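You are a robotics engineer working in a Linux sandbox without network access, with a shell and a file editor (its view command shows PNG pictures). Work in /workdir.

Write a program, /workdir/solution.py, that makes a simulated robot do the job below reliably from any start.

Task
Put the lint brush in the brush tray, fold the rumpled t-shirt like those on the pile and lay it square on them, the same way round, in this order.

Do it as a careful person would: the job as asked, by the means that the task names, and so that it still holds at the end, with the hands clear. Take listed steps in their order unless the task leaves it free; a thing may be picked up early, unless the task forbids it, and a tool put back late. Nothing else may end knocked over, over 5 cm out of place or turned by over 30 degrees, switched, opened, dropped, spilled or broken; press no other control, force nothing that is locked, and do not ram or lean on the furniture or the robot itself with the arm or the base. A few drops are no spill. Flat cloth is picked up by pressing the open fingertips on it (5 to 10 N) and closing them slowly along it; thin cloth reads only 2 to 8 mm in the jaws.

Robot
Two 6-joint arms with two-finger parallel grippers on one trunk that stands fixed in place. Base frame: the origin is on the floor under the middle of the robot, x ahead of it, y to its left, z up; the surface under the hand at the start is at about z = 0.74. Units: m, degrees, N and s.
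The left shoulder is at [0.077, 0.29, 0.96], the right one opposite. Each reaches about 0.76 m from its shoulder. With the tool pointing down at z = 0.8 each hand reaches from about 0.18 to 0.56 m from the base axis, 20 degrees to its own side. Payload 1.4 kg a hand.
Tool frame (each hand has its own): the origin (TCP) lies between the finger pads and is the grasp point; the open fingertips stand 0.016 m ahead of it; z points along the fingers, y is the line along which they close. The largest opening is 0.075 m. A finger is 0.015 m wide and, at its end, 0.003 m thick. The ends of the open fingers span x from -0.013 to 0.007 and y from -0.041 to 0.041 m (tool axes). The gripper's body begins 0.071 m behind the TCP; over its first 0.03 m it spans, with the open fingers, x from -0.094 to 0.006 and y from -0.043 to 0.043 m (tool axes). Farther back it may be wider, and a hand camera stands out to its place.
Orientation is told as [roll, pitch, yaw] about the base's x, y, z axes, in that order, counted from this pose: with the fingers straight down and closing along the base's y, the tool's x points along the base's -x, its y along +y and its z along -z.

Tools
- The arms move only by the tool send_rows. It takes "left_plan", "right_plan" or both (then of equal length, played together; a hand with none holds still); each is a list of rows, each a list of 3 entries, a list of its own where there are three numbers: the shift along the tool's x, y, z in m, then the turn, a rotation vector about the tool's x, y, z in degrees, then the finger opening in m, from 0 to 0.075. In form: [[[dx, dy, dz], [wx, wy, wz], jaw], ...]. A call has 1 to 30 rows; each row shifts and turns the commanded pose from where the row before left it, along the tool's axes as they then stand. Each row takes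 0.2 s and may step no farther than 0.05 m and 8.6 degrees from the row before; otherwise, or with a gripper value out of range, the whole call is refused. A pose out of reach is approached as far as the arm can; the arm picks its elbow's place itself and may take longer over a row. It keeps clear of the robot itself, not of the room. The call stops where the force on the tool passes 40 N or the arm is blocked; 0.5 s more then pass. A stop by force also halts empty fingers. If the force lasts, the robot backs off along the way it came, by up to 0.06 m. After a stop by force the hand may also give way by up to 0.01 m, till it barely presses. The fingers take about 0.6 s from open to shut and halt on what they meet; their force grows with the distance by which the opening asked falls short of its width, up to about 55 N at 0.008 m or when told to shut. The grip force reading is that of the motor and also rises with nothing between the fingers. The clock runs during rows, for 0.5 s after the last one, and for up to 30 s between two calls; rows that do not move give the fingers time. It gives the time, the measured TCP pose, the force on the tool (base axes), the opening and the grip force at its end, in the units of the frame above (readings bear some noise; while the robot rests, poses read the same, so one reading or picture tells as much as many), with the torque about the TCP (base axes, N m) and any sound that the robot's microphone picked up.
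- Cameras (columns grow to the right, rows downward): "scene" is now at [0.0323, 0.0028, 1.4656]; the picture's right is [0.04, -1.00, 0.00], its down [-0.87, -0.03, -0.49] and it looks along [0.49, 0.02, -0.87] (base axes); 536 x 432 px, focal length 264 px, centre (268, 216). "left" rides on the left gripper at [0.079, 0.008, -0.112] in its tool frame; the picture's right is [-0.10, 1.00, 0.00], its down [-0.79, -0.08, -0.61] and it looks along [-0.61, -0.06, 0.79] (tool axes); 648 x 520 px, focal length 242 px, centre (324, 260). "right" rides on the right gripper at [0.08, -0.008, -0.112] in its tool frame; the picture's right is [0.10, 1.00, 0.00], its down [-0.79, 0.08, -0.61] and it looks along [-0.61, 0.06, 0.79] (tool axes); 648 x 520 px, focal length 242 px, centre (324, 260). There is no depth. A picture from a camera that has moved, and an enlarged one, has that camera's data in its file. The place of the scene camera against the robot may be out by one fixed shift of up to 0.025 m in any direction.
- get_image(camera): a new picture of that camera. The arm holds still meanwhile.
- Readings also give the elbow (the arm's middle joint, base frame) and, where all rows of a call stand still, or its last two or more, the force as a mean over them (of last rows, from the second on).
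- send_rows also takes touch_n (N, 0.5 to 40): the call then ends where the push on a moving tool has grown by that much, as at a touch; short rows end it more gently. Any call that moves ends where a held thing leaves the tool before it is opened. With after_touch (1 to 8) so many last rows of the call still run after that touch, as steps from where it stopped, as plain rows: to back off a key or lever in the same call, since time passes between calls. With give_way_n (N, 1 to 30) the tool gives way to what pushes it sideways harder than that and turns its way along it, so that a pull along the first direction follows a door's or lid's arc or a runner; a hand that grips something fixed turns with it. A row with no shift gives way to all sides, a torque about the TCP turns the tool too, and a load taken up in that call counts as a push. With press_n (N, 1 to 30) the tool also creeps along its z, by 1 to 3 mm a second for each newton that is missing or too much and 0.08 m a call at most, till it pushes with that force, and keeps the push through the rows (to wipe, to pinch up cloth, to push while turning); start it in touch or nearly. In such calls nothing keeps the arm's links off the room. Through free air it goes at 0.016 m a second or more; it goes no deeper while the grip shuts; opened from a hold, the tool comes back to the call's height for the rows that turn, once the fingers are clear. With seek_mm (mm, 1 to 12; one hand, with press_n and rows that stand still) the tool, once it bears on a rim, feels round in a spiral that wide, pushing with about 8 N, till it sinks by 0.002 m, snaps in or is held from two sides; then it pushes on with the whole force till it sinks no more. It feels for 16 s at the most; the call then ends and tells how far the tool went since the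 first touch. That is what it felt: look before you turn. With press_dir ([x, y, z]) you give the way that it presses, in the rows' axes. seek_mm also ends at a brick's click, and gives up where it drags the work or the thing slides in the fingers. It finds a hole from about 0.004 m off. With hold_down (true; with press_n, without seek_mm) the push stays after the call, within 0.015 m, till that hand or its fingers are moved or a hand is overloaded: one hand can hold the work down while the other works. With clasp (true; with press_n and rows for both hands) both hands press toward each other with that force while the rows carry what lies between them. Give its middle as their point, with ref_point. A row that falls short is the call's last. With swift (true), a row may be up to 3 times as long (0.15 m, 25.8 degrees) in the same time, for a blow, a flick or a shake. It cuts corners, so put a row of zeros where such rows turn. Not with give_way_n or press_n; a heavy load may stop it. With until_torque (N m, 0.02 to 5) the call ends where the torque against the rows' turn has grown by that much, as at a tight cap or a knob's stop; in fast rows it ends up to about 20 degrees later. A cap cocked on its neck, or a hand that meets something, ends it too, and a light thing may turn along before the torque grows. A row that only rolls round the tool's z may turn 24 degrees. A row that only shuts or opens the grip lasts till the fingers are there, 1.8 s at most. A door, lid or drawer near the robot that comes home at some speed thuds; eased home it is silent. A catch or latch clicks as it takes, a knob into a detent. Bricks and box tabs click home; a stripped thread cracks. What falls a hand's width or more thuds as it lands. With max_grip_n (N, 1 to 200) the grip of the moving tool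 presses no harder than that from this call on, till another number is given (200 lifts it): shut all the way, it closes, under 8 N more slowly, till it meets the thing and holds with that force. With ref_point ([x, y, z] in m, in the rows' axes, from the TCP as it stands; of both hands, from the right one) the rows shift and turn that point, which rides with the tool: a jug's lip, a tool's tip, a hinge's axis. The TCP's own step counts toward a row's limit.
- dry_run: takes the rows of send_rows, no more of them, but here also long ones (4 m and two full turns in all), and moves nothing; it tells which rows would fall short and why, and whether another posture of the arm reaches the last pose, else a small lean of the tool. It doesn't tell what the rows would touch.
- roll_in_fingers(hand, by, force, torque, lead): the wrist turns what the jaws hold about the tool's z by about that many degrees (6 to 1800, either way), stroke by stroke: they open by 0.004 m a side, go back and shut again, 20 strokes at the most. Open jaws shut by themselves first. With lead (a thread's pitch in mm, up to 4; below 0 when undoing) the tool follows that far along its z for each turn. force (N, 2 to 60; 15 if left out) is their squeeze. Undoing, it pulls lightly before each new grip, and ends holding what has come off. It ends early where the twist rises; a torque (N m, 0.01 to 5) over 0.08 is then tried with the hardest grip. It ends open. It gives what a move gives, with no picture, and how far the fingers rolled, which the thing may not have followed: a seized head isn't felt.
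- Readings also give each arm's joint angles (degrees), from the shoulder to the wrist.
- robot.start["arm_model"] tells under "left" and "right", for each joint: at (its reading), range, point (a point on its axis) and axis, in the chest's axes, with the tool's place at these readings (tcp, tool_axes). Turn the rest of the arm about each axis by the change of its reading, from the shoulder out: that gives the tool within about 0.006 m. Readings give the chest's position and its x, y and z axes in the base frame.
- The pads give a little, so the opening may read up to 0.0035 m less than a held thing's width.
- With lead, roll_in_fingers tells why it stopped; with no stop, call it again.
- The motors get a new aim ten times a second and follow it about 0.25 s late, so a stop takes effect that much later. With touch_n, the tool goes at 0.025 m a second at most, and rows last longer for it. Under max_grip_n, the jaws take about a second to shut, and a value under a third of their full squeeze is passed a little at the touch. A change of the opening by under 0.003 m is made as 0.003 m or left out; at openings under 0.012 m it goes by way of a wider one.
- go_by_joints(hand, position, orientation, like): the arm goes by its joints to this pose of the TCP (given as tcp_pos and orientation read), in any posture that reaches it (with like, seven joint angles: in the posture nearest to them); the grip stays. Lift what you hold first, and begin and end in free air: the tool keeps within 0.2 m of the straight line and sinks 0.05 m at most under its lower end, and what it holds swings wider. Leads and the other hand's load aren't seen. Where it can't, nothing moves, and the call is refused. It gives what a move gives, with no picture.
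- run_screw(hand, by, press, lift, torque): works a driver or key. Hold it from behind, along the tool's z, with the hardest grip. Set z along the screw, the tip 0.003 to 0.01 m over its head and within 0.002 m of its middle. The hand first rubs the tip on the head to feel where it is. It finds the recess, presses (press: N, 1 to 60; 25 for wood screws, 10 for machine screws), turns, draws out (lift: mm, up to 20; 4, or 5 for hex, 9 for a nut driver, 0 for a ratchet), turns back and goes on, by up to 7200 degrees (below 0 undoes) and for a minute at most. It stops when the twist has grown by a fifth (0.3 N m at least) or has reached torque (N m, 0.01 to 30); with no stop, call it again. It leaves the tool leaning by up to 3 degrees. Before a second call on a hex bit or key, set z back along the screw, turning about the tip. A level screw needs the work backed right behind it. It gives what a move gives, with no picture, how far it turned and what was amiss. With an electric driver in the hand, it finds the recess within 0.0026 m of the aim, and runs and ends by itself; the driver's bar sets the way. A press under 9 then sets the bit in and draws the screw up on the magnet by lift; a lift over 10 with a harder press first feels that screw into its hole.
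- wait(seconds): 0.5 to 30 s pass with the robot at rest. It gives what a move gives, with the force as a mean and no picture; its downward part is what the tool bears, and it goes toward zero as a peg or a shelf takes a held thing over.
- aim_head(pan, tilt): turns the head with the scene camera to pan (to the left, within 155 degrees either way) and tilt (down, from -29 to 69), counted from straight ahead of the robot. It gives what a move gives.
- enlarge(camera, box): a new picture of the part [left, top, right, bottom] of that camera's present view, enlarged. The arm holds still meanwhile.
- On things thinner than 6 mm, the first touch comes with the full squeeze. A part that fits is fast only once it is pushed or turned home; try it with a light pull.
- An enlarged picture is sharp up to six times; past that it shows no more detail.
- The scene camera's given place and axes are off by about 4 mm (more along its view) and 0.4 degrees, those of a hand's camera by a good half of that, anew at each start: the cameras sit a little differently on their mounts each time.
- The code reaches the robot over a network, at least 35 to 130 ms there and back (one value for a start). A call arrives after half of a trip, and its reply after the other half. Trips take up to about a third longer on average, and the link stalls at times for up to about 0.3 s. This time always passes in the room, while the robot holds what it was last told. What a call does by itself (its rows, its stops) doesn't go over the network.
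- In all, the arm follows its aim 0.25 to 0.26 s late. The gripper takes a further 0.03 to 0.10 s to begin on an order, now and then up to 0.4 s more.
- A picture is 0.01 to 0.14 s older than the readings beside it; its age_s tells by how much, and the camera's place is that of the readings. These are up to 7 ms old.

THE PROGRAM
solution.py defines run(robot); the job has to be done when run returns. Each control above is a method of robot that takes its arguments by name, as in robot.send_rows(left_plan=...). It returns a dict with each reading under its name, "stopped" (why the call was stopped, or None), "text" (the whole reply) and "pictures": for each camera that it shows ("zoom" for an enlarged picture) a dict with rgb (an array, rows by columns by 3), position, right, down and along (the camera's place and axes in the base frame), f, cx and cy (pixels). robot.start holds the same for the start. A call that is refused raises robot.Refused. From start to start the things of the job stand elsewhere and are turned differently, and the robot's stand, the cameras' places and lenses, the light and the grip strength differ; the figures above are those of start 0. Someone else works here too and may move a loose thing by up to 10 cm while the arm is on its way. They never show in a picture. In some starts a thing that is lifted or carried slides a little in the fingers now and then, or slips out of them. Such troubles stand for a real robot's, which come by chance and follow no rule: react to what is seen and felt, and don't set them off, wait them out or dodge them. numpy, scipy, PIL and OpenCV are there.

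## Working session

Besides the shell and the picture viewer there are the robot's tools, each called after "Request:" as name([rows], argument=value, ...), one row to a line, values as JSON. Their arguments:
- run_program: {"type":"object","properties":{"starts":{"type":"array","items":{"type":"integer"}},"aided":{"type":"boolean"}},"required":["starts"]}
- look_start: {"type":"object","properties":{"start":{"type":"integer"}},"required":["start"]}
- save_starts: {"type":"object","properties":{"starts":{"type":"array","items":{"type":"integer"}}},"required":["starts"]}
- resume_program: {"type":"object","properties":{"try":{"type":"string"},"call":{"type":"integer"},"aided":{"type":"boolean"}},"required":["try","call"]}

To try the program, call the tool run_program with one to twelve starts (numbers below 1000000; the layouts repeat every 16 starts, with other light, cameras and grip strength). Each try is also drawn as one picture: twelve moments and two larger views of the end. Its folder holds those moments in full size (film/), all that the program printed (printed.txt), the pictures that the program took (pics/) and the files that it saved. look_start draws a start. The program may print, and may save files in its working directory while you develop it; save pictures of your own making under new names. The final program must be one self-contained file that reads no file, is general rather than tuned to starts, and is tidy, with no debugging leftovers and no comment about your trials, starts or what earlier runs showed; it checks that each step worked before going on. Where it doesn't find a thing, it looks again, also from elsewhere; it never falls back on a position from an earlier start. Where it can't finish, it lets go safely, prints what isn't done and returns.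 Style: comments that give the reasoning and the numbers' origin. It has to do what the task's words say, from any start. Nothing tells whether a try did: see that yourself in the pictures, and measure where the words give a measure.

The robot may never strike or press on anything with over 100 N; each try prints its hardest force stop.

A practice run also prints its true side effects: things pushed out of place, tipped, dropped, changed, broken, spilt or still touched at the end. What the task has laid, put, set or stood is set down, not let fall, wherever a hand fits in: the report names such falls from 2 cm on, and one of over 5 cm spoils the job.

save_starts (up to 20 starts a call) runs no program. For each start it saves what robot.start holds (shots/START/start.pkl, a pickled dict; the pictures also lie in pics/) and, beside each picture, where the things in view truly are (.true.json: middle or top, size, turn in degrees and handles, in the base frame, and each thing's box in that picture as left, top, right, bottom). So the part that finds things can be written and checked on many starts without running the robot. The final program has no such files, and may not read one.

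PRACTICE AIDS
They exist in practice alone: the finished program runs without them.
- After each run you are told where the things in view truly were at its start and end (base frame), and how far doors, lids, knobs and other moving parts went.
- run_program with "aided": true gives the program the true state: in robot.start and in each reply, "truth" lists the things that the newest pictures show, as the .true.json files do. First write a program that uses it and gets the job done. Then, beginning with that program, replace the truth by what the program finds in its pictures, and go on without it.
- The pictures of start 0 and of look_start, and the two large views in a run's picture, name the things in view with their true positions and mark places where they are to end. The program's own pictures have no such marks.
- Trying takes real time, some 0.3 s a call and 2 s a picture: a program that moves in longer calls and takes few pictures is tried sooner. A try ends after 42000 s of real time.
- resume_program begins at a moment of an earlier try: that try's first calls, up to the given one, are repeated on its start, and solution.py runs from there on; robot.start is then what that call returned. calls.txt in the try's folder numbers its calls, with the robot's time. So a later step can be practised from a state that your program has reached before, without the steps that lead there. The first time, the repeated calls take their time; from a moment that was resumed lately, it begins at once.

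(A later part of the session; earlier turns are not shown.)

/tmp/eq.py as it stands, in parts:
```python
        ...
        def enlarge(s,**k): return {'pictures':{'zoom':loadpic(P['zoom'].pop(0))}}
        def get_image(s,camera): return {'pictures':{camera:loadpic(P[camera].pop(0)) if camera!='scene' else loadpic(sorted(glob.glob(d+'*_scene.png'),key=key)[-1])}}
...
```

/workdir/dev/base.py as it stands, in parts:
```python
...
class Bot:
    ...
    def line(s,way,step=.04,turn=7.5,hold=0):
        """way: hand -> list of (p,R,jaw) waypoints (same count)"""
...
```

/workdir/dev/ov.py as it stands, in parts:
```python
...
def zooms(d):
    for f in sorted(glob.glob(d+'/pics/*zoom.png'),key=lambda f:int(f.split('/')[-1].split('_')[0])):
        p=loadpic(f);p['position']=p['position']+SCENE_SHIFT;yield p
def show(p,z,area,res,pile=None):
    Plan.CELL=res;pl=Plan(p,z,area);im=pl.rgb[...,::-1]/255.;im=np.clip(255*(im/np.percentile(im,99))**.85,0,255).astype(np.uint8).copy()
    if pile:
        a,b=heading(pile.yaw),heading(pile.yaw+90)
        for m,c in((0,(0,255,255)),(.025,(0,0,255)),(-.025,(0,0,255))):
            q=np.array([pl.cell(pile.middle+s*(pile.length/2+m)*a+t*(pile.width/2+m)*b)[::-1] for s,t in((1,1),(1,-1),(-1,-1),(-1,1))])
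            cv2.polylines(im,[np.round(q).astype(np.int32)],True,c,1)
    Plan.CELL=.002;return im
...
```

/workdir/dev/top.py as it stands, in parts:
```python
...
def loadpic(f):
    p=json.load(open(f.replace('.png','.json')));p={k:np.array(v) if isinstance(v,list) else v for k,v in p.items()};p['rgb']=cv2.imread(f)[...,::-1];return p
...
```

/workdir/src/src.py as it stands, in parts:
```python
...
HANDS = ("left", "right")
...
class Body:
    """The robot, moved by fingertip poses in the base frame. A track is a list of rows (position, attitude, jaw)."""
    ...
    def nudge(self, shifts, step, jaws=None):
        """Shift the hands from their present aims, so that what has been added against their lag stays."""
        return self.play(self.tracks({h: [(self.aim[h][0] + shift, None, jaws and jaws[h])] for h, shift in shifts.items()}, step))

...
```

```bash
cd /workdir; sed -n 1150,1420p src/src.py
```

```text
def fold_far(body, shirt, pile):
    """Fold the far side in: the left hand takes the hem's corner, the right one the top of the sleeve."""
    edge, far = shirt.edge, FarSide(shirt)
    near, along = shirt.long_side(False, (0.06, 0.05))
    collar = shirt.collar(-along)
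    if collar is None:
        raise Trouble("the collar is not to be seen")
    # The fold runs from 0.136 beside the collar's middle to the hem. The strip is to be 0.01 narrower than
    # the pile, as it spreads by that much when it is doubled.
    neck = (collar - near) @ clockwise(along)
    point = collar + (np.clip(neck + 0.136, 0.266, 0.278) - neck) * clockwise(along)
    axis = unit(near + ((far.corner - near) @ along) * along + 0.275 * clockwise(along) - point)
    across = clockwise(axis)
    corner = edge[np.argmax(edge @ (across + axis))]
    top = walk(edge, int(np.argmax(edge @ (across - 0.5 * axis))), int(np.argmax(edge @ -axis)))
    top = top[np.linalg.norm(top - top[0], axis=1) > 0.025]
    sleeve = top[np.argmin(np.abs((top - point) @ across - 0.178))]
    #L 'far', point.round(3), round(bearing(axis), 1), 'neck', round(neck, 3), 'corner', corner, sleeve
    turned = min(bearing(far.across), 3)
    grips = {"left": Grip(corner - 0.008 * across, heading(turned - 108), turned - 18, 0.008, 0.045),
             "right": Grip(sleeve, heading(turned + 120), turned + 30, 0.008, 0.044)}
    take(body, shirt.plan, pile, grips)
    spots = {h: g.spot(body.aim[h][1])[0] + g.sweep for h, g in grips.items()}
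    # The shoulder, with its seam, bends in a wider curve that uses up 0.032 of the flap and bulges by 0.018 while held.
    flap = {h: (grips[h].xy - point) @ across - used for h, used in zip(HANDS, (0, 0.032))}
    bulge = {"left": 0, "right": 0.018}

    def place(h, part, z, more=0.0):
        """part: 1 at the grip, 0 over the fold, -1 at the mirrored grip. The sleeve goes a little toward the hem, off the collar."""
        xy = spots[h] + ((part - 1) * flap[h] - more) * across + (part - 1) * 0.009 * (h == "right") * axis
        xy[1] = min(xy[1], LEFTMOST - 0.03)
        return at(xy, TABLE + z), tilt(24 - 4 * part, 0) @ attitude(grips[h].yaw * max(part, -0.4)), None

    # A flat arc leaves the flap slack, so the body isn't dragged. It stops 0.03 short; a look tells the rest, since
    # the fold moves half as far as the hands.
    short = 0.03
    body.must({h: [place(h, 0.55, 0.02 + 0.42 * f), place(h, 0, 0.015 + 0.7 * f), place(h, -0.5, 0.02 + 0.35 * f),
                   place(h, -1, 0.04, -short)] for h, f in flap.items()}, step=0.025)
    check_hold(body)
    held = body.search("the t-shirt", lambda plan: Shirt.find(plan, pile), hands=())
    fold, direction = held.side(np.linspace(0.0, 0.26, 20), True)
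    wide = {h: (fold + direction * ((g.xy - fold) @ axis) - point) @ across for h, g in grips.items()}
    #L 'held', wide
    more = {h: np.clip(2 * (wide[h] - bulge[h]), 0.0, 0.045) - short for h in HANDS}
    body.must({h: [place(h, -1, 0.03, more[h] - 0.004), place(h, -1, 0.012, more[h])] for h in HANDS}, step=0.015)
    body.release({h: -0.015 * across for h in HANDS}, at_wall="left")
    body.park()


def far_edge(plan, y):
    """The cloth's farthest point at that y. The arms hide the rest while they hold the shoulders."""
    return np.array([plan.xy[opened(plan.blue, 0.004) & (np.abs(plan.xy[..., 1] - y) < 0.012), 0].max(), y])


def fold_collar(body, shirt, pile):
    """Draw the strip to the right by its shoulders, up over the pile, then carry them back and over onto the hem.

    The drawing brings the hem to where both hands reach it, and leaves the fold next to the pile.
    """
    (near, axis), (far, _) = shirt.long_side(False), shirt.long_side(True)
    hem = shirt.ends((near + far) / 2, axis)[1]
    pair = Pair(body, shirt, pile, axis, deep=0.017, thick=0.012, least=0.002, gathered=0.002)
    pair.skew += 0.01               # the left grip, on the thinner corner, gives that much more cloth
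    start, turned = pair.middle, bearing(axis) - 90
    # From the grips the collar's tips stand out by so much, and the hem by so much. With the tips the packet
    # is to be 0.38 long, and the fold's curve takes 0.025: that tells how far past the hem the hands must end.
    tips, length = start @ axis - (shirt.edge @ axis).min() + 0.01, (hem - start) @ axis - 0.01
    past_hem = 2 * (0.38 - tips) - length + 0.025
    #L 'strip', round(turned, 1), 'length', length, 'tips', tips

    def go(stops, step, exact=False):
        """stops: y, height over the table, how far the end is turned over, and each hand's yaw, lean and its bearing."""
        pair.move([(start + (y - start[1]) * heading(turned + 90), TABLE + z, turned, *rest) for y, z, *rest in stops], step, exact)

    # The left hand reaches to y = -0.4 and the right one to 0.2. Lifting the end by 0.2 shortens the strip by 0.066.
    turn = max(0.204 - past_hem - length + 0.066, -0.4)
    drawn = hem[1] - (turn + length - 0.066)
    end = hem[1] - drawn + past_hem
    go([(start[1] - 0.03, 0.11, 30, (-55, 52, -95), (58, 5, 20)),
        (turn, 0.2, 50, (-55, 68, -80), (58, 10, 0))], 0.03, exact=True)
    # The drawn strip drifts sideways. The way back follows that, as far as the platform lets the left hand.
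    moved = far_edge(body.look(), 0) - far_edge(shirt.plan, drawn)
    near_x = (start + (end - start[1]) * axis)[0] - pair.span / 2 + body.offset()[0]
    drift = max(np.clip(moved @ heading(turned), -0.04, 0.02) - 0.005, NEAREST + 0.01 - near_x)
    lean = np.interp(near_x + drift, [0.24, 0.28], [0, 16])
    start, turned = start + (turn - start[1]) * axis, turned - np.degrees(drift / (end - turn))
    #L 'top', round(turn, 3), 'end', round(end, 3), past_hem, 'drift', drift
    # The left hand lies low till it is out from under the right arm. Then each hand turns about its corner, as the
    # corner does when it is laid over, and the error that the left arm had at full stretch fades.
    go([(turn + 0.1, 0.165, 90, (-50, 63, -78), (58, 5, 0)),
        (turn + 0.21, 0.115, 135, (-25, 47, -68), (55, 5, 20))], 0.03)
    pair.error["left"] = (pair.error["left"] + body.offset()) / 2
    go([(-0.07, 0.1, 150, (35, 28, -60), (45, 8, 30))], 0.03, exact=True)
    pair.error["left"] = body.offset()
    go([(0.0, 0.1, 160, (52, 22, -50), (5, 12, 35)),
        (end - 0.07, 0.1, 160, (78 - lean, lean + 2, -45), (-50, 25, 45))], 0.03)
    go([(end - 0.003, 0.04, 180, (82 - lean, lean, -45), (-55, 30, 50))], 0.02, exact=True)
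    body.nudge({h: -0.024 * UP for h in HANDS}, 0.013)
    body.release({"left": 0.024 * heading(turned + 150), "right": 0.028 * heading(turned + 35)})
    body.park()


def fold_shirt(body):
    """Each round looks at the shirt and takes the step that its shape calls for, so no step builds on one that failed."""
    pile = body.search("the pile", Pile.find)

    def find(plan):
        here = Pile.find(plan, pile) or pile    # while the shirt touches it, the pile has no outline of its own
        shirt = Shirt.find(plan, here)
        return shirt and (shirt, here)

    step, turns, troubles, face_up = None, 0, 0, True
    for _ in range(13):
        #S body, pile, {None: 'brush', fold_far: 'strip', fold_collar: 'packet'}.get(step, f'down{turns}')
        shirt, pile = body.search("the t-shirt", find)
        if step is fold_collar and shirt.is_packet():
            return shirt, pile
        # The print may be hidden by the folded side, so the lays are counted too.
        face_up = face_up or shirt.shows_print()
        if step in (fold_far, fold_collar) and shirt.is_strip():
            step = fold_collar
        elif not shirt.is_spread():
            step = spread
        elif turns and not face_up and (shirt.is_smooth() or turns > 3 and step is turn_over):
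            step = fold_far
        else:
            step = turn_over
        try:
            step(body, shirt, pile)
        except Trouble as trouble:
            troubles += 1
            if troubles > 3:
                raise
            print(f"Trying again: {trouble}.")
            body.give_up_hold(pile)
        else:
            turns += step is turn_over
            face_up ^= step in (spread, turn_over)
    raise Trouble("the t-shirt doesn't come to lie flat")


# ---------------------------------------------------------------- stacking

def error_at_pile(body, plan, pile):
    """What the right hand has to add to the scene camera's places at the pile's near right corner, where it will let go."""
    spot = pile.middle - [pile.length / 2 - 0.04, pile.width / 2 - 0.025] + body.offset()
    body.must({"right": [(at(spot + 0.03 * X, 0.92), attitude(-32), OPEN), (at(spot, PILE_TOP + 0.05), None, None)]}, step=0.03)
    scene = Plan(plan.pic, Pile.RIM, (0.1, *WORK[1:]))
    shift, misfit = sight(scene, body.glance("right", spot, Pile.RIM), body.offset(), nearest=0.158)
    #L 'at pile', shift, misfit
    body.must({"right": [(at(spot + 0.03 * X, 0.88), None, None), (at(spot + 0.08 * X, 0.94), None, None)]})
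    return shift if misfit < POOR_FIT else body.offset()


def find_tail(plan, pile, shape, guess):
    """Where the middle of the packet's collar end lies on the pile. shape: its outline from that point, lying square.

    Cloth on cloth shows no edge. So the outline is fitted to cover what sticks out past the pile, and no bare table.
    """
    x, y = plan.xy[..., 0] - pile.middle[0], plan.xy[..., 1] - pile.middle[1]
    free = plan.seen & ((x > 0.134) | (x > 0.074) & (y < -0.09))    # not hidden by the arms
    bare = free & ~plan.blue & (plan.light > 0.3)
    packet = free & plan.blue & ~grown(plan.drawn(pile.seen_in(plan)), 0.004)
    votes = (bare.astype(np.float32) - packet) * Plan.CELL ** 2

    def misfit(shift):
        turn = np.degrees(shift[1] / TOW)
        return votes[plan.drawn(guess + shift + shape @ np.array([heading(turn), heading(turn + 90)]))].sum() + 0.08 * shift @ shift

    return guess + min(np.mgrid[-0.032:0.033:0.004, -0.06:0.061:0.003].reshape(2, -1).T, key=misfit)


def middle_line(packet):
    """Two points of the packet's middle line: near its fold and at its collar."""
    axis = unit(packet.long_side(False)[1] + packet.long_side(True)[1])
    up, across = packet.edge @ axis, clockwise(axis)
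    fold, tail = (np.mean([packet.ends(s * axis, across) for s in part], axis=(0, 1))
                  for part in (up.min() + np.linspace(0.04, 0.1, 7), up.max() - np.linspace(0.055, 0.085, 7)))
    collar = packet.collar(axis)
    # The fold is the thicker end, so it looks 0.003 too far away.
    return fold - 0.003 * across, tail if collar is None else (tail + collar) / 2


def stack(body, packet, pile):
    """Tow the packet by the corners of its fold. Its loose ends trail and keep their order, as they would not in the air."""
    packet = packet.raised(0.012, pile)
    fold, tail = middle_line(packet)
    axis = unit(tail - fold)
    shape = (packet.edge - tail) @ np.c_[axis, -clockwise(axis)]
    shape[:, 0] -= shape[:, 0].max()
    at_pile = error_at_pile(body, packet.plan, pile)
    pair = Pair(body, packet, pile, axis, deep=0.023, thick=0.025, least=0.003, gathered=0.008)
    # Where the hands' middle has to end for the packet's middle to lie on that of the pile; the pull overshoots a little.
    up, aside = (packet.edge - pair.middle) @ axis, (pair.middle - fold) @ clockwise(axis)
    end = pile.middle - (up.min() + up.max()) / 2 * X + [0.004, 0.003]
    square = wrap(pile.yaw, 180) - 90
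    #L 'packet', round(bearing(clockwise(axis)), 1), 'wide', packet.width, np.ptp(packet.edge @ clockwise(axis)), 'up', up.min(), up.max(), 'aside', aside
    #L 'end', end, pile.middle

    def go(stops, step, exact=False):
        """stops: x and y from the end, height, bearing from the left hand to the right, each hand's yaw, lean and its bearing."""
        pair.move([(end + [x, y] + aside * heading(turn), z, turn, 0, *both) for x, y, z, turn, *both in stops], step, exact)

    # The way swings wide, like a lorry's with a trailer, since the tail cuts the corner. It runs 0.08 over the pile,
    # so that the packet climbs the edge and doesn't push it. The left hand lies low under the right arm.
    go([(*(pair.middle - end - 0.05 * Y), 0.83, 0, (-55, 48, -100), (55, 5, 0)),
        (0.195, 0.13, 0.85, 0, (-55, 50, -85), (52, 12, 0))], 0.03)
    pair.error["right"] = (pair.error["right"] + at_pile) / 2
    go([(0.203, 0.045, 0.858, -9, (-62, 56, -75), (45, 12, 0)),
        (0.18, -0.015, 0.866, -26, (-72, 60, -78), (28, 8, -20)),
        (0.133, -0.048, 0.874, -45, (-85, 60, -82), (8, 5, -30))], 0.03)
    pair.error["right"] = at_pile
    go([(0.097, -0.058, 0.878, -66, (-102, 56, -90), (-12, 0, 0)),
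        (0.069, -0.036, 0.878, -84, (-120, 46, -102), (-28, 0, 0))], 0.022)
    go([(0.058, -0.008, 0.87, square + 1, (-130, 42, -112), (-32, 0, 0)),
        (0.028, 0, 0.82, square, (-134, 38, -128), (-32, 0, 0))], 0.015, exact=True)
    # 0.028 short of the end the collar still sticks out past the pile and can be seen. Pulling one corner
    # farther than the other swings it to the middle.
    x, y = pile.middle
    pic = body.look((x - 0.066, x + 0.434, y - 0.22, y + 0.5)).pic
    far_end = Plan(pic, PILE_TOP + 0.003, (x + 0.054, x + 0.274, y - 0.22, y + 0.22))
    astray = find_tail(far_end, pile, shape, pile.middle + 0.205 * X)[1] - y
    turn = np.clip(-1.1 * astray / TOW, -0.13, 0.13)
    ahead = (turn * pair.span - pair.skew) / 2
    end[0] = max(end[0], 0.21 - pair.error["left"][0] + ahead, 0.195 - at_pile[0] - ahead)    # both hands clear the platform
    #L 'astray', astray, end
    go([(0, 0, 0.812, square + np.degrees(turn), (-136, 36, -135), (-32, 0, 0))], 0.012, exact=True)
    body.nudge({h: -0.016 * UP for h in HANDS}, 0.013)
    body.release({"left": 0.02 * heading(100), "right": 0.02 * heading(-125)})
    body.go({"left": (np.array([0.3, -0.08, 0.95]), attitude(-80), None), "right": (np.array([0.25, -0.54, 0.96]), attitude(-30), None)})
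    body.park()


def check_stack(body, pile):
    """The shirt must lie within 0.025 of the pile's edges, with its print where that of the shirt below is."""
    now = body.search("a square pile", lambda plan: Pile.find(plan, pile))
    # Seen at a slant, an edge may lie at any height from the old rim to the new one; the loose chest is higher still.
    edge = outline(now.plan, now.mask)
    over = np.min([pile.beyond(now.plan.lift(edge, z)) for z in (Pile.RIM, PILE_TOP + 0.02)], axis=0).max()
    below, above = find_print(pile.plan, pile.mask, PILE_TOP), find_print(now.plan, now.mask, PILE_TOP + 0.03)
    if not above or Shirt.find(now.plan, now):
        raise Trouble("the t-shirt doesn't lie on the pile with its chest up")
    off = np.abs(above[0] - (below[0] if below else pile.middle)).max()
    measures = f"it passes the pile's edges by {100 * over:.1f} cm and its print is {100 * off:.1f} cm off"
    if max(over, off) > 0.025:
        raise Trouble("the t-shirt doesn't lie square: " + measures)
    print(f"The t-shirt lies on the pile: {measures}.")


def run(robot):
    body, pile = Body(robot), None
    to_do = ["put the brush in its tray", "fold the t-shirt", "lay it square on the pile"]
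    try:
        body.face_table()
        body.park()
        stow_brush(body)
        to_do.pop(0)
        packet, pile = fold_shirt(body)
        to_do.pop(0)
        stack(body, packet, pile)
        #S body, pile, 'done'
        check_stack(body, pile)
    # An outline without the expected parts shows as an empty selection of points, hence ValueError.
    except (Trouble, ValueError, robot.Refused) as trouble:
        #L __import__('traceback').format_exc(),
        body.give_up_hold(pile)
        print(f"Stopped: {trouble}. Not done: {'; '.join(to_do)}.")
```

```bash
cd /workdir/dev; cat /tmp/k.py; echo ------; cat /tmp/k2.py; echo -----; cat ov.py; cat ev.sh; ls /workdir; ls /workdir/runs 2>/dev/null | tail -15
```

```text
import sys,re;sys.path.insert(0,'/workdir/dev')
from ov import *
ims=[];ims2=[]
mm=lambda *a:' '.join('%4d'%round(1000*v) for v in np.hstack(a))
for d in runs(sys.argv[1:]):
    t=open(d+'/log.txt').read();Z=list(zooms(d))
    if 'state done' not in t: continue
    K=lambda tag:len(re.findall(r'#\d+ enlarge',t.split('== state '+tag)[0]))
    pile=Pile.find(Plan(Z[0],.745,WORK));pile=Pile.find(Plan(Z[K('packet')],.745,WORK),pile)
    s=Shirt.find(Plan(Z[K('strip')],.745,WORK),pile);n,ax=s.long_side(0);u=s.edge@ax;c=(s.edge-n)@clockwise(ax)
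    bump=-c[u>u.max()-.07].min()
    P=Shirt.find(Plan(Z[K('packet')],.752,WORK),pile);f,tl=middle_line(P);a=unit(tl-f);u=P.edge@a;u=u.max()-u;c=(P.edge-f)@clockwise(a);col=P.collar(a)
    prof=[(-c[(u>lo)&(u<hi)].min(),c[(u>lo)&(u<hi)].max()) for lo,hi in((.05,.075),(.075,.14),(.17,.22),(.28,.33))]
    x,y=pile.middle;shape=(P.edge-tl)@np.c_[a,-clockwise(a)];shape[:,0]-=shape[:,0].max();H=Z[K('done')-1]
    T=find_tail(Plan(H,PILE_TOP+.003,(x+.054,x+.274,y-.22,y+.22)),pile,shape,pile.middle+.205*X)-pile.middle
    E=Plan(Z[K('done')],.745,WORK);now=Pile.find(E,pile);pr=find_print(E,now.mask,PILE_TOP+.03)[0]-pile.middle;pp=find_print(P.plan,P.mask,TABLE+.03)[0]
    pm=(pp@a)-((P.edge@a).max()+(P.edge@a).min())/2
    drift=float(re.findall(r'drift (\S+)',t+' drift 0')[0]);e0=float(re.search(r'^end \[ *(\S+)',t,re.M)[1]);e1=float(re.search(r'^astray \S+ \[ *(\S+)',t,re.M)[1])
    ap=re.search(r'^at pile \[(.*)\]',t,re.M)[1].split();le=re.findall(r"^pair.*'left': array\(\[(.*?)\]",t,re.M)[-1].split(',')
    print(d[-2:],'bump',mm(bump),'drift',mm(drift),'near',mm([p[0] for p in prof]),'far',mm([p[1] for p in prof]),'col',mm((col-f)@clockwise(a)) if col is not None else '   -','| len',mm(u.max()),'tail',mm(T[0]-u.max()/2-.028),'lim',mm(e1-e0),'final',mm(pr[0]-pm),'errs',mm(float(le[0]),float(ap[0])))
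    ims.append(show(H,.79,(.2,.64,-.62,-.18),.44/256))
ims=ims[-12:];cv2.imwrite('/workdir/view/a.png',np.vstack([np.hstack(ims[:6]),np.hstack(ims[6:])]) if len(ims)==12 else np.hstack(ims))
------
import sys,re;sys.path.insert(0,'/workdir/dev')
from ov import *
mm=lambda *a:' '.join('%4d'%round(1000*v) for v in np.hstack(a))
for d in runs(sys.argv[1:]):
    t=open(d+'/log.txt').read();Z=list(zooms(d))
    if 'state done' not in t: continue
    K=lambda tag:len(re.findall(r'#\d+ enlarge',t.split('== state '+tag)[0]))
    pile=Pile.find(Plan(Z[0],.745,WORK))
    s=Shirt.find(Plan(Z[K('strip')],.745,WORK),pile);n,ax=s.long_side(0);ac=clockwise(ax);u=s.edge@ax;c=(s.edge-n)@ac
    hem=c[u>u.max()-.07].min();col=s.collar(-ax);col=(col-n)@ac if col is not None else np.nan
    W=[(c[(u>lo)&(u<lo+.04)].min(),c[(u>lo)&(u<lo+.04)].max()) for lo in (u.max()-.08,u.max()-.2,u.max()-.32,u.min()+.2,u.min()+.09)]
    P=Shirt.find(Plan(Z[K('packet')],.745,WORK),pile);f,tl=middle_line(P);a=unit(tl-f);u=P.edge@a;u=u.max()-u;c=(P.edge-n)@ac;k=(u>.075)&(u<.12);col2=P.collar(a)
    drift=float(re.findall(r'drift (\S+)',t)[0]);g=np.array([[float(v) for v in q.split()] for q in re.search(r'^pair \[(.*?)\] \[(.*?)\]',t,re.M).groups()])
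    pp=find_print(P.plan,P.mask,TABLE+.03)[0]
    print(d[-2:],'near',mm([w[0] for w in W]),'far',mm([w[1] for w in W]),'grips',mm((g-n)@ac),'col',mm(np.nan_to_num(col)),'drift',mm(drift),'hem moved',mm(c[k].min()-hem),'col moved',mm(np.nan_to_num((col2-n)@ac-col)),'col-hem',mm((col2-n)@ac-c[k].min()))
-----
"""ov.py pattern... : per run a column: last lay, strip, packet, end (with the pile's box); needs no log"""
import sys,glob
from top import loadpic
from sol import *
def zooms(d):
    for f in sorted(glob.glob(d+'/pics/*zoom.png'),key=lambda f:int(f.split('/')[-1].split('_')[0])):
        p=loadpic(f);p['position']=p['position']+SCENE_SHIFT;yield p
def show(p,z,area,res,pile=None):
    Plan.CELL=res;pl=Plan(p,z,area);im=pl.rgb[...,::-1]/255.;im=np.clip(255*(im/np.percentile(im,99))**.85,0,255).astype(np.uint8).copy()
    if pile:
        a,b=heading(pile.yaw),heading(pile.yaw+90)
        for m,c in((0,(0,255,255)),(.025,(0,0,255)),(-.025,(0,0,255))):
            q=np.array([pl.cell(pile.middle+s*(pile.length/2+m)*a+t*(pile.width/2+m)*b)[::-1] for s,t in((1,1),(1,-1),(-1,-1),(-1,1))])
            cv2.polylines(im,[np.round(q).astype(np.int32)],True,c,1)
    Plan.CELL=.002;return im
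def runs(pats): return [d for pat in pats for d in sorted(glob.glob('/workdir/runs/'+pat),key=lambda d:(d.split('_start')[0],int(d.split('start')[-1])))]
if __name__=='__main__':
    cols=[];W=256
    for d in runs(sys.argv[1:]):
        Z=list(zooms(d));pile=Pile.find(Plan(Z[0],.745,WORK));r=.76/W
        ims=[show(Z[-7],.745,(.19,.76,-.27,.49),r),show(Z[-5],.745,(.19,.58,-.27,.49),r),show(Z[-3],.752,(.19,.59,-.23,.27),.5/W),show(Z[-1],.79,(.14,.6,-.6,-.2),.4/W,pile)]
        cv2.putText(ims[0],d.split('/')[-1],(2,12),0,.45,(0,0,0),1);cols.append(np.vstack(ims))
    cv2.imwrite('/workdir/view/a.png',np.hstack(cols))
#!/bin/bash
for d in /workdir/runs/$1; do echo "== $(basename $d): $(grep -E 'STOP|!!' $d/log.txt | grep -v 'held thing' | sed -E 's/send_rows.*real=[0-9]+//; s/ hand out of reach, approached as far as the arm can//; s/; the commanded.*//' | tr '\n' '|')"; sed -n '/state strip/,$p' $d/log.txt | grep -E '^(pinched|pair|strip|top|packet|astray)' | sed -E 's/np.float64//g; s/(\.[0-9]{3})[0-9]+/\1/g; s/array|pinched|deep|width|eft|ight//g'"; s/[][(){}',]//g; s/0\././g" | tr -s ' ' | tr '\n' '|'; echo; done
dev
pics
runs
shots
solution.py
src
start0
view
061_start40
061_start41
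062_start36
063_start42
063_start43
063_start44
063_start45
063_start46
063_start47
064_start48
064_start49
064_start50
064_start51
064_start52
064_start53
```

```bash
cd /workdir/dev; python3 /tmp/k.py '061*' '063*' '064*' 2>&1 | tail -20; python3 /tmp/k2.py '061*' '063*' '064*' 2>&1 | tail -20; python3 ov.py '064*'
```

```text
37 bump    8 drift    2 near  132  150  139  135 far  129  130  140  142 col    2 | len  363 tail  -25 lim    0 final  -18 errs    6    0
38 bump   -6 drift   10 near  146  150  148  146 far  135  138  141  155 col    5 | len  361 tail   -8 lim    0 final    0 errs    3    5
39 bump    4 drift   -2 near  136  140  139  137 far  134  133  143  146 col    1 | len  364 tail  -13 lim    0 final  -13 errs   -2   -5
40 bump    2 drift    9 near  139  143  140  140 far  139  144  143  147 col    0 | len  377 tail  -11 lim    4 final   -8 errs   -5    1
41 bump    2 drift    3 near  134  140  144  144 far  133  138  142  151 col    0 | len  378 tail  -12 lim    0 final  -12 errs   -9   -1
42 bump   -1 drift   -4 near  142  158  155  141 far  152  154  155  149 col   -6 | len  341 tail  -26 lim    0 final  -23 errs    4  -30
43 bump   -1 drift   14 near  139  142  140  138 far  141  140  144  147 col    0 | len  348 tail  -21 lim    0 final  -26 errs   -7  -38
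44 bump   -5 drift   14 near  119  138  138  136 far  125  129  144  144 col   -3 | len  365 tail   -6 lim    0 final   -2 errs  -13    0
45 bump   -6 drift    6 near  131  140  144  145 far  137  138  148  150 col   -2 | len  363 tail   -4 lim    0 final   -9 errs   -8   -6
46 bump    4 drift   -2 near  139  149  145  141 far  131  143  147  153 col    5 | len  364 tail  -25 lim    0 final  -23 errs    0  -11
47 bump   -1 drift    0 near  130  138  140  137 far  127  129  141  144 col    2 | len  364 tail  -13 lim    0 final  -13 errs    4    3
48 bump   -1 drift    6 near  130  140  142  143 far  133  133  149  147 col   -1 | len  363 tail  -21 lim    0 final  -16 errs  -12   -9
49 bump    0 drift   -1 near  136  140  137  140 far  138  151  152  146 col   -1 | len  368 tail  -15 lim    0 final  -11 errs   -6   -8
50 bump    0 drift   15 near  141  144  146  145 far  138  140  151  153 col    1 | len  354 tail    0 lim    0 final    7 errs   -2    3
51 bump    1 drift   -6 near  140  160  155  147 far  144  146  147  155 col   -3 | len  364 tail  -13 lim    0 final  -10 errs  -15  -16
52 bump   -1 drift   15 near  141  149  151  149 far  144  145  146  156 col   -1 | len  364 tail  -21 lim    0 final  -16 errs  -10   -1
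53 bump   -3 drift   15 near  134  138  143  143 far  132  133  149  151 col    1 | len  368 tail  -31 lim    0 final  -32 errs  -11  -35
37 near   -6    0    1   -1   -2 far  243  265  271  268  263 grips   33  229 col  144 drift    2 hem moved    1 col moved    2 col-hem  152
38 near    6    1   -5    0    0 far  238  266  277  272  271 grips   33  239 col  145 drift   10 hem moved    2 col moved   13 col-hem  150
39 near   -1    0   -1    0   -1 far  249  266  270  267  258 grips   33  230 col  122 drift   -2 hem moved   -1 col moved    9 col-hem  135
40 near    0    1    0    0    2 far  267  275  278  274  269 grips   48  242 col  131 drift    9 hem moved   11 col moved   21 col-hem  144
41 near    0    0   -1    1   -1 far  252  271  276  271  262 grips   34  238 col  131 drift    3 hem moved    4 col moved    4 col-hem  134
42 near    1    1   -2    1    0 far  261  273  272  269  264 grips   28  239 col  124 drift   -4 hem moved  -32 col moved   -9 col-hem  146
43 near    1    0   -4    0    3 far  239  263  268  265  259 grips   37  232 col  135 drift   14 hem moved   -5 col moved    0 col-hem  138
44 near    2    0    0   -1    2 far  241  268  271  267  257 grips   56  227 col  132 drift   14 hem moved   20 col moved   18 col-hem  126
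45 near    3    0    0    0    2 far  255  276  283  282  285 grips   58  262 col  131 drift    6 hem moved    6 col moved   15 col-hem  134
46 near    1    0   -5   -1    2 far  280  278  276  278  276 grips   38  247 col  143 drift   -2 hem moved    7 col moved   18 col-hem  158
47 near    1    0   -1    0    1 far  245  267  274  273  270 grips   37  243 col  129 drift    0 hem moved    1 col moved    6 col-hem  133
48 near    2    0    0    1   -1 far  248  272  275  277  273 grips   45  241 col  135 drift    6 hem moved   10 col moved    7 col-hem  131
49 near    0    1   -3    1    1 far  282  274  279  274  267 grips   34  233 col  132 drift   -1 hem moved   -1 col moved    1 col-hem  134
50 near    0   -1   -1    1   -2 far  241  272  279  277  276 grips   46  260 col  142 drift   15 hem moved   14 col moved   12 col-hem  140
51 near    0    1   -1   -1    1 far  252  273  283  284  280 grips   45  242 col  137 drift   -6 hem moved   -8 col moved   13 col-hem  160
52 near    1    0   -1    0    4 far  249  272  283  289  282 grips   54  253 col  144 drift   15 hem moved   31 col moved   27 col-hem  141
53 near    6   -1   -2   -1    1 far  244  275  281  277  272 grips   31  243 col  143 drift   15 hem moved   17 col moved   10 col-hem  133
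```

View /workdir/view/a.png

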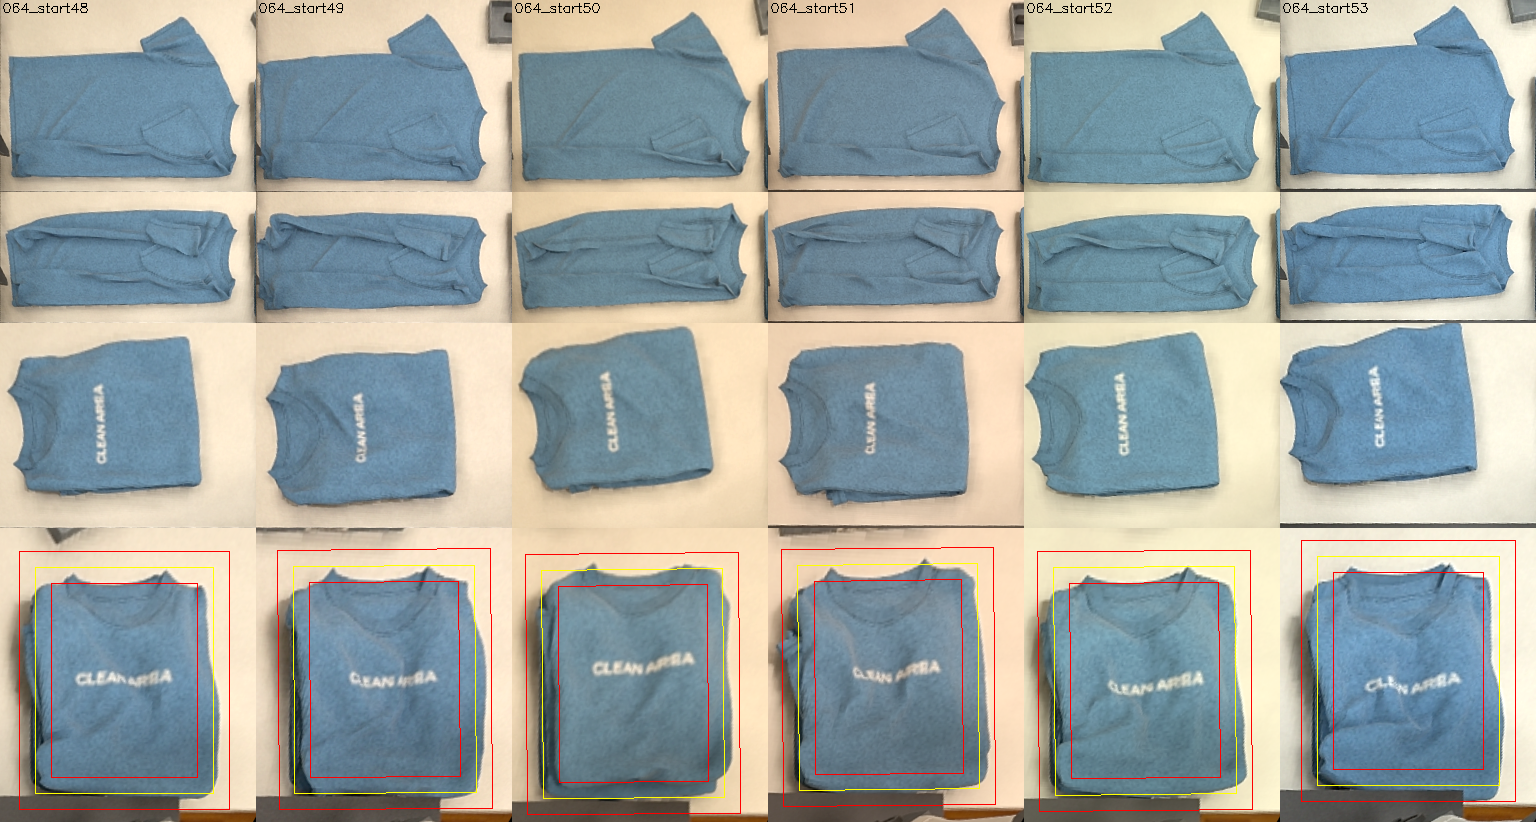

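```bash
cd /workdir/runs/064_start51; sed -n '/state strip/,/state packet/p' log.txt | cut -c1-260; ls pics | tail -30 | tr '\n' ' '; cat /workdir/src/build.py
```

```text
== state strip after call 122
#123 enlarge {'camera': 'scene', 'box': [67, 120, 515, 337]} t=None real=1858
#124 send_rows {'left_plan': 16} t=230.7 real=1860
      l [0.2665, -0.1636, 0.8165] [3.7, -20.6, -55.3] F [-4.2, 10.8, 0.9] w 0.0518 g 0.0
#125 get_image {'camera': 'left'} t=None real=1861
sight left [ 0.284 -0.163] [-0.012 -0.012] 0.018
#126 send_rows {'left_plan': 2} t=231.8 real=1866
      l [0.2632, -0.1685, 0.7789] [4.0, -19.6, -55.7] F [-2.1, 7.7, 2.8] w 0.0646 g 0.0
#127 send_rows {'left_plan': 2} t=232.9 real=1879
      l [0.2649, -0.1734, 0.7645] [3.7, -20.6, -55.6] F [3.2, -8.0, 4.1] w 0.0646 g 0.0
#128 send_rows {'left_plan': 7, 'press_n': 6, 'press_dir': [0.3411869994463995, -0.06975647374412539, 0.9374035767904599], 'max_grip_n': 35} t=235.1 real=1907
      l [0.2679, -0.1746, 0.7623] [3.0, -20.1, -55.7] F [-4.2, 6.2, 6.1] w 0.0474 g 0.1
#129 send_rows {'left_plan': 3} t=236.7 real=1927
      l [0.2754, -0.1791, 0.7611] [2.2, -21.7, -55.3] F [-2.5, 3.1, 5.6] w 0.0294 g 0.5
#130 send_rows {'left_plan': 3} t=238.9 real=1969
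      l [0.2794, -0.1793, 0.7607] [3.4, -22.3, -55.2] F [-3.4, 6.1, 6.6] w 0.0118 g 0.3
#131 send_rows {'left_plan': 3} t=240.9 real=2011
      l [0.2825, -0.1785, 0.7609] [4.2, -22.6, -55.5] F [-3.1, 5.5, 5.9] w 0.0032 g 35.7
#132 send_rows {'left_plan': 2} t=241.9 real=2033
      l [0.2769, -0.1623, 0.7913] [5.0, -18.4, -55.8] F [-0.5, -0.5, -3.1] w 0.0032 g 36.1
pinched [('left', 'deep', np.float64(0.0247), 'width', 0.0032)]
#133 send_rows {'left_plan': 6} t=243.7 real=2075
      l [0.2874, -0.16, 0.8] [-39.3, -28.4, -44.5] F [0.4, -0.3, 0.7] w 0.0029 g 35.9
#134 send_rows {'right_plan': 24} t=249.3 real=2179
      r [0.5066, -0.1682, 0.8228] [3.5, 0.2, 59.2] F [-13.9, -5.2, 0.2] w 0.0499 g 0.0
#135 get_image {'camera': 'right'} t=None real=2181
sight right [ 0.5   -0.155] [-0.007 -0.006] 0.014
#136 send_rows {'right_plan': 2} t=250.5 real=2195
      r [0.5065, -0.1637, 0.7836] [3.0, -0.5, 59.2] F [0.0, 0.1, 1.5] w 0.0499 g 0.1
#137 send_rows {'right_plan': 1} t=251.3 real=2206
      r [0.5, -0.166, 0.773] [3.7, 0.4, 59.3] F [3.5, 0.6, 0.3] w 0.0499 g 0.0
#138 send_rows {'right_plan': 1} t=252.1 real=2215
      r [0.5001, -0.1662, 0.7751] [3.7, 0.5, 59.3] F [-5.2, -2.7, -0.8] w 0.0499 g 0.1
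#139 send_rows {'right_plan': 2} t=253.1 real=2227
      r [0.5059, -0.1636, 0.7638] [2.8, -0.7, 59.3] F [0.5, -0.1, 1.8] w 0.0499 g 0.0
#140 send_rows {'right_plan': 7, 'press_n': 6, 'press_dir': [-8.362365843798878e-16, -0.06975647374412451, 0.9975640502598244], 'max_grip_n': 35} t=255.3 real=2258
      r [0.4986, -0.159, 0.7577] [1.2, -1.3, 59.0] F [4.9, -0.6, 8.2] w 0.0381 g 0.1
#141 send_rows {'right_plan': 3} t=256.9 real=2282
      r [0.4952, -0.1573, 0.7577] [1.9, -1.5, 58.9] F [6.0, 1.5, 7.4] w 0.0262 g 0.1
#142 send_rows {'right_plan': 3} t=258.8 real=2312
      r [0.4915, -0.1552, 0.7576] [2.7, -1.3, 58.9] F [3.1, 0.6, 8.3] w 0.0134 g 0.7
#143 send_rows {'right_plan': 3} t=260.6 real=2346
      r [0.4895, -0.1545, 0.758] [3.1, -1.3, 58.9] F [4.1, 1.4, 8.9] w 0.0042 g 37.4
#144 send_rows {'right_plan': 2} t=261.9 real=2367
      r [0.4797, -0.1587, 0.7925] [4.6, 0.7, 59.0] F [-5.6, -2.1, -1.7] w 0.0042 g 36.5
pinched [('right', 'deep', np.float64(0.0239), 'width', 0.0042)]
pair [ 0.29881752 -0.17042577] [ 0.49605013 -0.14798747] 0.19565720714328488 -0.018325108947035512 {'left': array([-0.01187848, -0.01246423]), 'right': array([ 0.0059493 , -0.00069395])}
strip 1.2 length 0.6096882559373303 tips 0.05429563421604638
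#145 send_rows {'left_plan': 11, 'right_plan': 11} t=264.7 real=2415
      l [0.291, -0.3964, 0.9532] [-99.1, -68.2, 19.5] F [-5.5, 14.4, 2.6] w 0.0029 g 35.9
      r [0.4995, -0.3969, 0.9514] [-7.0, -4.3, 57.9] F [-3.1, 1.5, -4.0] w 0.0042 g 36.4
#146 send_rows {'left_plan': 1} t=265.5 real=2428
      l [0.292, -0.3999, 0.9441] [-99.0, -68.3, 19.4] F [-2.3, 9.6, 0.5] w 0.0029 g 35.4
#147 enlarge {'camera': 'scene', 'box': [67, 120, 515, 337]} t=None real=2430
top -0.4 end 0.21 0.0667204756305769 drift -0.005595427189940611
#148 send_rows {'left_plan': 9, 'right_plan': 9} t=268.1 real=2473
      l [0.2801, -0.1952, 0.8716] [-36.1, -32.7, -15.1] F [3.6, -8.5, -1.9] w 0.0029 g 35.2
      r [0.4945, -0.1982, 0.878] [-2.4, -3.5, 55.5] F [-8.0, -2.3, -0.5] w 0.0042 g 35.6
#149 send_rows {'left_plan': 8, 'right_plan': 8} t=270.4 real=2514
      l [0.2836, -0.0734, 0.8594] [-28.4, 1.3, 34.0] F [4.3, -5.1, -1.5] w 0.0029 g 35.4
      r [0.4955, -0.0784, 0.8647] [-1.9, -7.7, 45.7] F [-12.1, -7.9, -2.5] w 0.0042 g 35.8
#150 send_rows {'left_plan': 1, 'right_plan': 1} t=271.2 real=2527
      l [0.283, -0.069, 0.8571] [-27.9, 1.3, 34.2] F [1.9, -4.3, -0.4] w 0.0029 g 35.1
      r [0.4949, -0.0729, 0.859] [-1.8, -7.7, 45.8] F [-2.8, -1.2, 1.6] w 0.0042 g 35.9
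#151 send_rows {'right_plan': 1} t=272.0 real=2541
      r [0.4938, -0.073, 0.8523] [-1.7, -7.3, 45.7] F [1.0, -0.6, 0.4] w 0.0042 g 36.0
#152 send_rows {'left_plan': 13, 'right_plan': 13} t=275.3 real=2600
      l [0.2827, 0.1445, 0.8633] [-18.2, 4.8, 60.9] F [4.4, -3.8, -1.1] w 0.0029 g 35.0
      r [0.484, 0.1326, 0.854] [24.4, 1.9, -48.8] F [-4.8, -5.1, 0.2] w 0.0038 g 34.0
#153 send_rows {'left_plan': 5, 'right_plan': 5} t=276.9 real=2623
      l [0.2828, 0.2118, 0.8054] [-16.0, 5.2, 65.1] F [0.3, -1.8, 3.0] w 0.0029 g 35.0
      r [0.4829, 0.1937, 0.7939] [31.3, 7.3, -52.6] F [-5.9, -6.2, 2.7] w 0.0038 g 34.1
#154 send_rows {'left_plan': 1, 'right_plan': 1} t=277.8 real=2636
      l [0.2804, 0.2119, 0.7969] [-15.9, 5.2, 65.1] F [-0.4, -1.2, 2.2] w 0.0029 g 34.6
      r [0.4827, 0.2003, 0.7936] [31.9, 7.5, -52.3] F [-7.2, -8.6, 1.1] w 0.0038 g 34.3
#155 send_rows {'left_plan': 2, 'right_plan': 2} t=278.8 real=2650
      l [0.2821, 0.2108, 0.7735] [-16.0, 5.2, 65.0] F [0.4, 0.0, 3.6] w 0.0029 g 34.7
      r [0.4834, 0.2026, 0.7782] [32.4, 7.6, -52.2] F [-7.4, -7.5, 3.2] w 0.0038 g 34.0
#156 send_rows {'left_plan': 9, 'right_plan': 9} t=281.4 real=2681
      l [0.2412, 0.231, 0.8563] [-14.1, 5.9, 65.4] F [0.7, -2.1, -4.3] w 0.025 g 0.1
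      r [0.4873, 0.2016, 0.8505] [35.1, 8.7, -52.1] F [10.7, 11.3, -0.1] w 0.025 g 0.1
#157 send_rows {'left_plan': 20, 'right_plan': 20} t=286.0 real=2684
      l [0.1985, 0.3335, 1.0336] [0.3, -15.3, 0.2] F [2.7, -2.0, 1.8] w 0.0749 g 0.1
      r [0.1791, -0.4836, 1.0064] [-0.2, -10.5, -50.4] F [3.2, -2.9, 2.8] w 0.0749 g 0.1
== state packet after call 157
108_right.json 108_right.png 130_zoom.json 130_zoom.png 133_left.json 133_left.png 134_right.json 134_right.png 144_zoom.json 144_zoom.png 148_zoom.json 148_zoom.png 150_left.json 150_left.png 162_right.json 162_right.png 175_zoom.json 175_zoom.png 188_zoom.json 188_zoom.png 190_right.json 190_right.png 193_left.json 193_left.png 205_right.json 205_right.png 223_zoom.json 223_zoom.png 231_zoom.json 231_zoom.png """build.py [debug]: src.py -> /workdir/solution.py (and dev/sol.py, always with the log lines)"""
import sys,re
src=open('/workdir/src/src.py').read()
final=re.sub(r'^ *#[LS] .*\n','',src,flags=re.M)
dbg=re.sub(r'^( *)#L (.*)',r'\1LOG(\2)',src,flags=re.M);dbg=re.sub(r'^( *)#S (.*)',r'\1STATE(\2)',dbg,flags=re.M)
spy=open('/workdir/dev/dbg.py').read().split('def which')[0]
spy=re.sub(r".*arm_model.*\n","",spy)
dbg+='\n\n'+spy+'''
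SPY=[]
def LOG(*a):
    if SPY: SPY[0].log(*a)
def STATE(body,pile,tag):
    if not SPY: return
    pickle.dump(dict(aim=body.aim,jaw=body.jaw,view=body.view,shifts=body.shifts,pilepic=pile.plan.pic,pilemask=pile.mask,n=SPY[0].n),open(f'state_{tag}.pkl','wb'));LOG('== state',tag,'after call',SPY[0].n)
run0=run
def run(robot):
    SPY[:]=[Spy(robot)];run0(SPY[0])
'''
open('/workdir/dev/sol.py','w').write(dbg)
open('/workdir/solution.py','w').write(dbg if len(sys.argv)>1 else final)
```

```bash
cd /workdir/runs/064_start51; grep -n -E '^ *(14[5-9]|15[0-7])[ :.]' calls.txt | cut -c1-140; cat > /workdir/solution.py <<'E'
def run(robot):
    robot.enlarge(camera="scene", box=[67,120,515,337])
    robot.get_image(camera="left")
    robot.get_image(camera="right")
    raise SystemError("probe only")
E
```

```text
145:145 264.7 s send_rows
146:146 265.5 s send_rows
147:147 265.6 s enlarge
148:148 268.1 s send_rows
149:149 270.4 s send_rows
150:150 271.2 s send_rows
151:151 272.0 s send_rows
152:152 275.3 s send_rows
153:153 276.9 s send_rows
154:154 277.8 s send_rows
155:155 278.8 s send_rows
156:156 281.4 s send_rows
157:157 286.0 s send_rows
```

```bash
cd /workdir; python3 src/build.py; cat >> solution.py <<'E'


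def run(robot):
    body = Body(robot)
    body.jaw = {h: 0 for h in HANDS}
    def pics():
        robot.enlarge(camera="scene", box=[67,120,515,337])
        robot.get_image(camera="left")
        robot.get_image(camera="right")
    pics()
    body.nudge({h: np.array([0, -0.067, 0.06]) for h in HANDS}, 0.02)
    pics()
E
```

```text
(no output)
```

Request:
resume_program(try="064_start51", call=154)

```text
start 51: the program ran to its end; ended at 280 s after 7 calls; force stops 0; side effects: clean tee is still touched; picture: runs/065_start51/film.png
truly, at the start (base frame, m): lint brush middle [0.41, 0.292, 0.752], turned 5.0 degrees; cleanroom t-shirt middle [0.451, -0.041, 0.754], its own corners (two of the hem, then the upper outer ends) [[0.212, 0.164, 0.742], [0.201, -0.19, 0.764], [0.577, -0.237, 0.743], [0.594, 0.231, 0.747]], the middle of its top edge [0.597, -0.049, 0.77], 44% lying open; folded cleanroom t-shirt middle [0.367, -0.396, 0.769], turned -89.0 degrees; folded cleanroom t-shirt middle [0.385, -0.403, 0.749], turned -91.0 degrees
truly, at the end (base frame, m): lint brush middle [0.689, -0.34, 0.756], turned -91.0 degrees; cleanroom t-shirt middle [0.384, 0.028, 0.761], its own corners (two of the hem, then the upper outer ends) [[0.297, 0.127, 0.746], [0.424, 0.13, 0.753], [0.418, 0.029, 0.745], [0.398, 0.093, 0.745]], the middle of its top edge [0.382, 0.166, 0.822], 25% lying open
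```

```bash
cd /workdir; python3 src/build.py debug; cd runs/065_start51/pics; ls; python3 -c "
import cv2,glob,numpy as np
fs=sorted(glob.glob('*.png'))
print(fs)
ims=[cv2.imread(f) for f in fs[-6:]]
ims=[cv2.resize(i,(int(i.shape[1]*400/i.shape[0]),400)) for i in ims]
cv2.imwrite('/workdir/view/a.png',np.vstack([np.hstack(ims[:3]),np.hstack(ims[3:])]))
"
```

```text
185_zoom.json
185_zoom.png
186_left.json
186_left.png
187_right.json
187_right.png
189_zoom.json
189_zoom.png
190_left.json
190_left.png
191_right.json
191_right.png
['185_zoom.png', '186_left.png', '187_right.png', '189_zoom.png', '190_left.png', '191_right.png']
```

View /workdir/view/a.png

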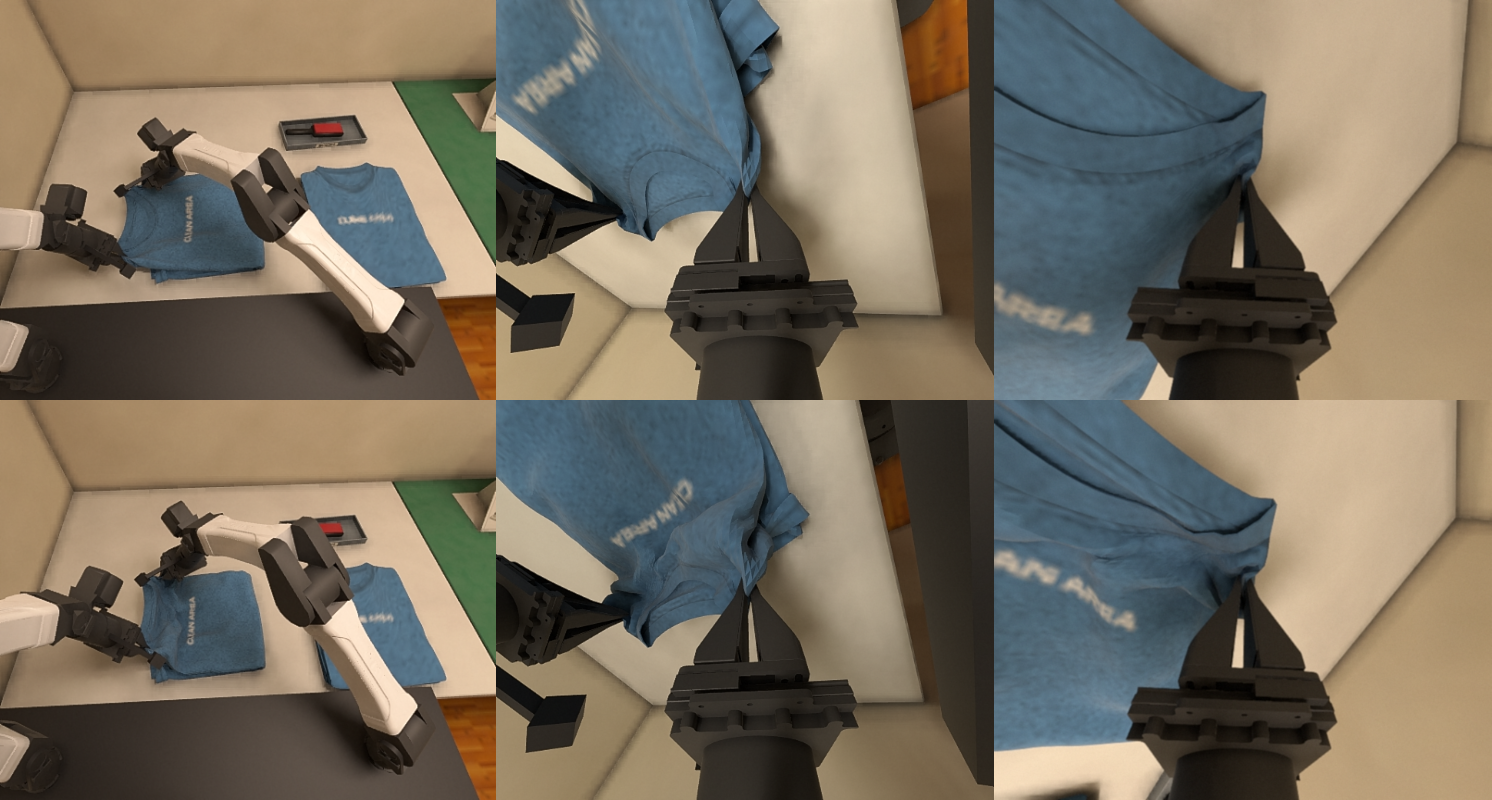

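```bash
cd /workdir/dev; cat > /tmp/h.py <<'E'
import sys,re;sys.path.insert(0,'/workdir/dev')
from ov import *
Z=list(zooms('/workdir/runs/065_start51'));Z0=list(zooms('/workdir/runs/064_start51'))
A=(.2,.6,-.2,.3);r=.001
ims=[show(Z[0],.745,A,r),show(Z[0],.78,A,r),show(Z0[-3],.745,A,r)]
L=loadpic('/workdir/runs/065_start51/pics/186_left.png');R=loadpic('/workdir/runs/065_start51/pics/187_right.png')
ims2=[show(L,.745,A,r),show(L,.78,A,r),show(Z0[-5],.745,(.2,.6,-.25,.25),r)]
for im in ims+ims2:
    for k in range(0,400,50): cv2.line(im,(0,k),(500,k),(0,255,255),1);cv2.putText(im,'%.2f'%(.6-k*r),(0,k+12),0,.4,(0,0,255))
cv2.imwrite('/workdir/view/a.png',np.vstack([np.hstack(ims),np.hstack(ims2)]))
E
python3 /tmp/h.py; grep '^sight' /workdir/runs/064_start51/log.txt
```

```text
sight left [0.227 0.106] [-0.012 -0.008] 0.011
sight left [0.554 0.41 ] [-0.004  0.001] 0.012
sight right [ 0.544 -0.149] [-0.008 -0.001] 0.016
sight left [0.524 0.425] [-0.004 -0.002] 0.007
sight right [ 0.532 -0.161] [-0.002 -0.006] 0.005
sight left [0.592 0.452] [-0.004  0.003] 0.015
sight right [ 0.686 -0.069] [0.024 0.015] 0.019
sight left [ 0.284 -0.163] [-0.012 -0.012] 0.018
sight right [ 0.5   -0.155] [-0.007 -0.006] 0.014
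sight left [ 0.282 -0.091] [-0.015 -0.007] 0.02
sight right [ 0.515 -0.074] [-0.02  -0.007] 0.023
```

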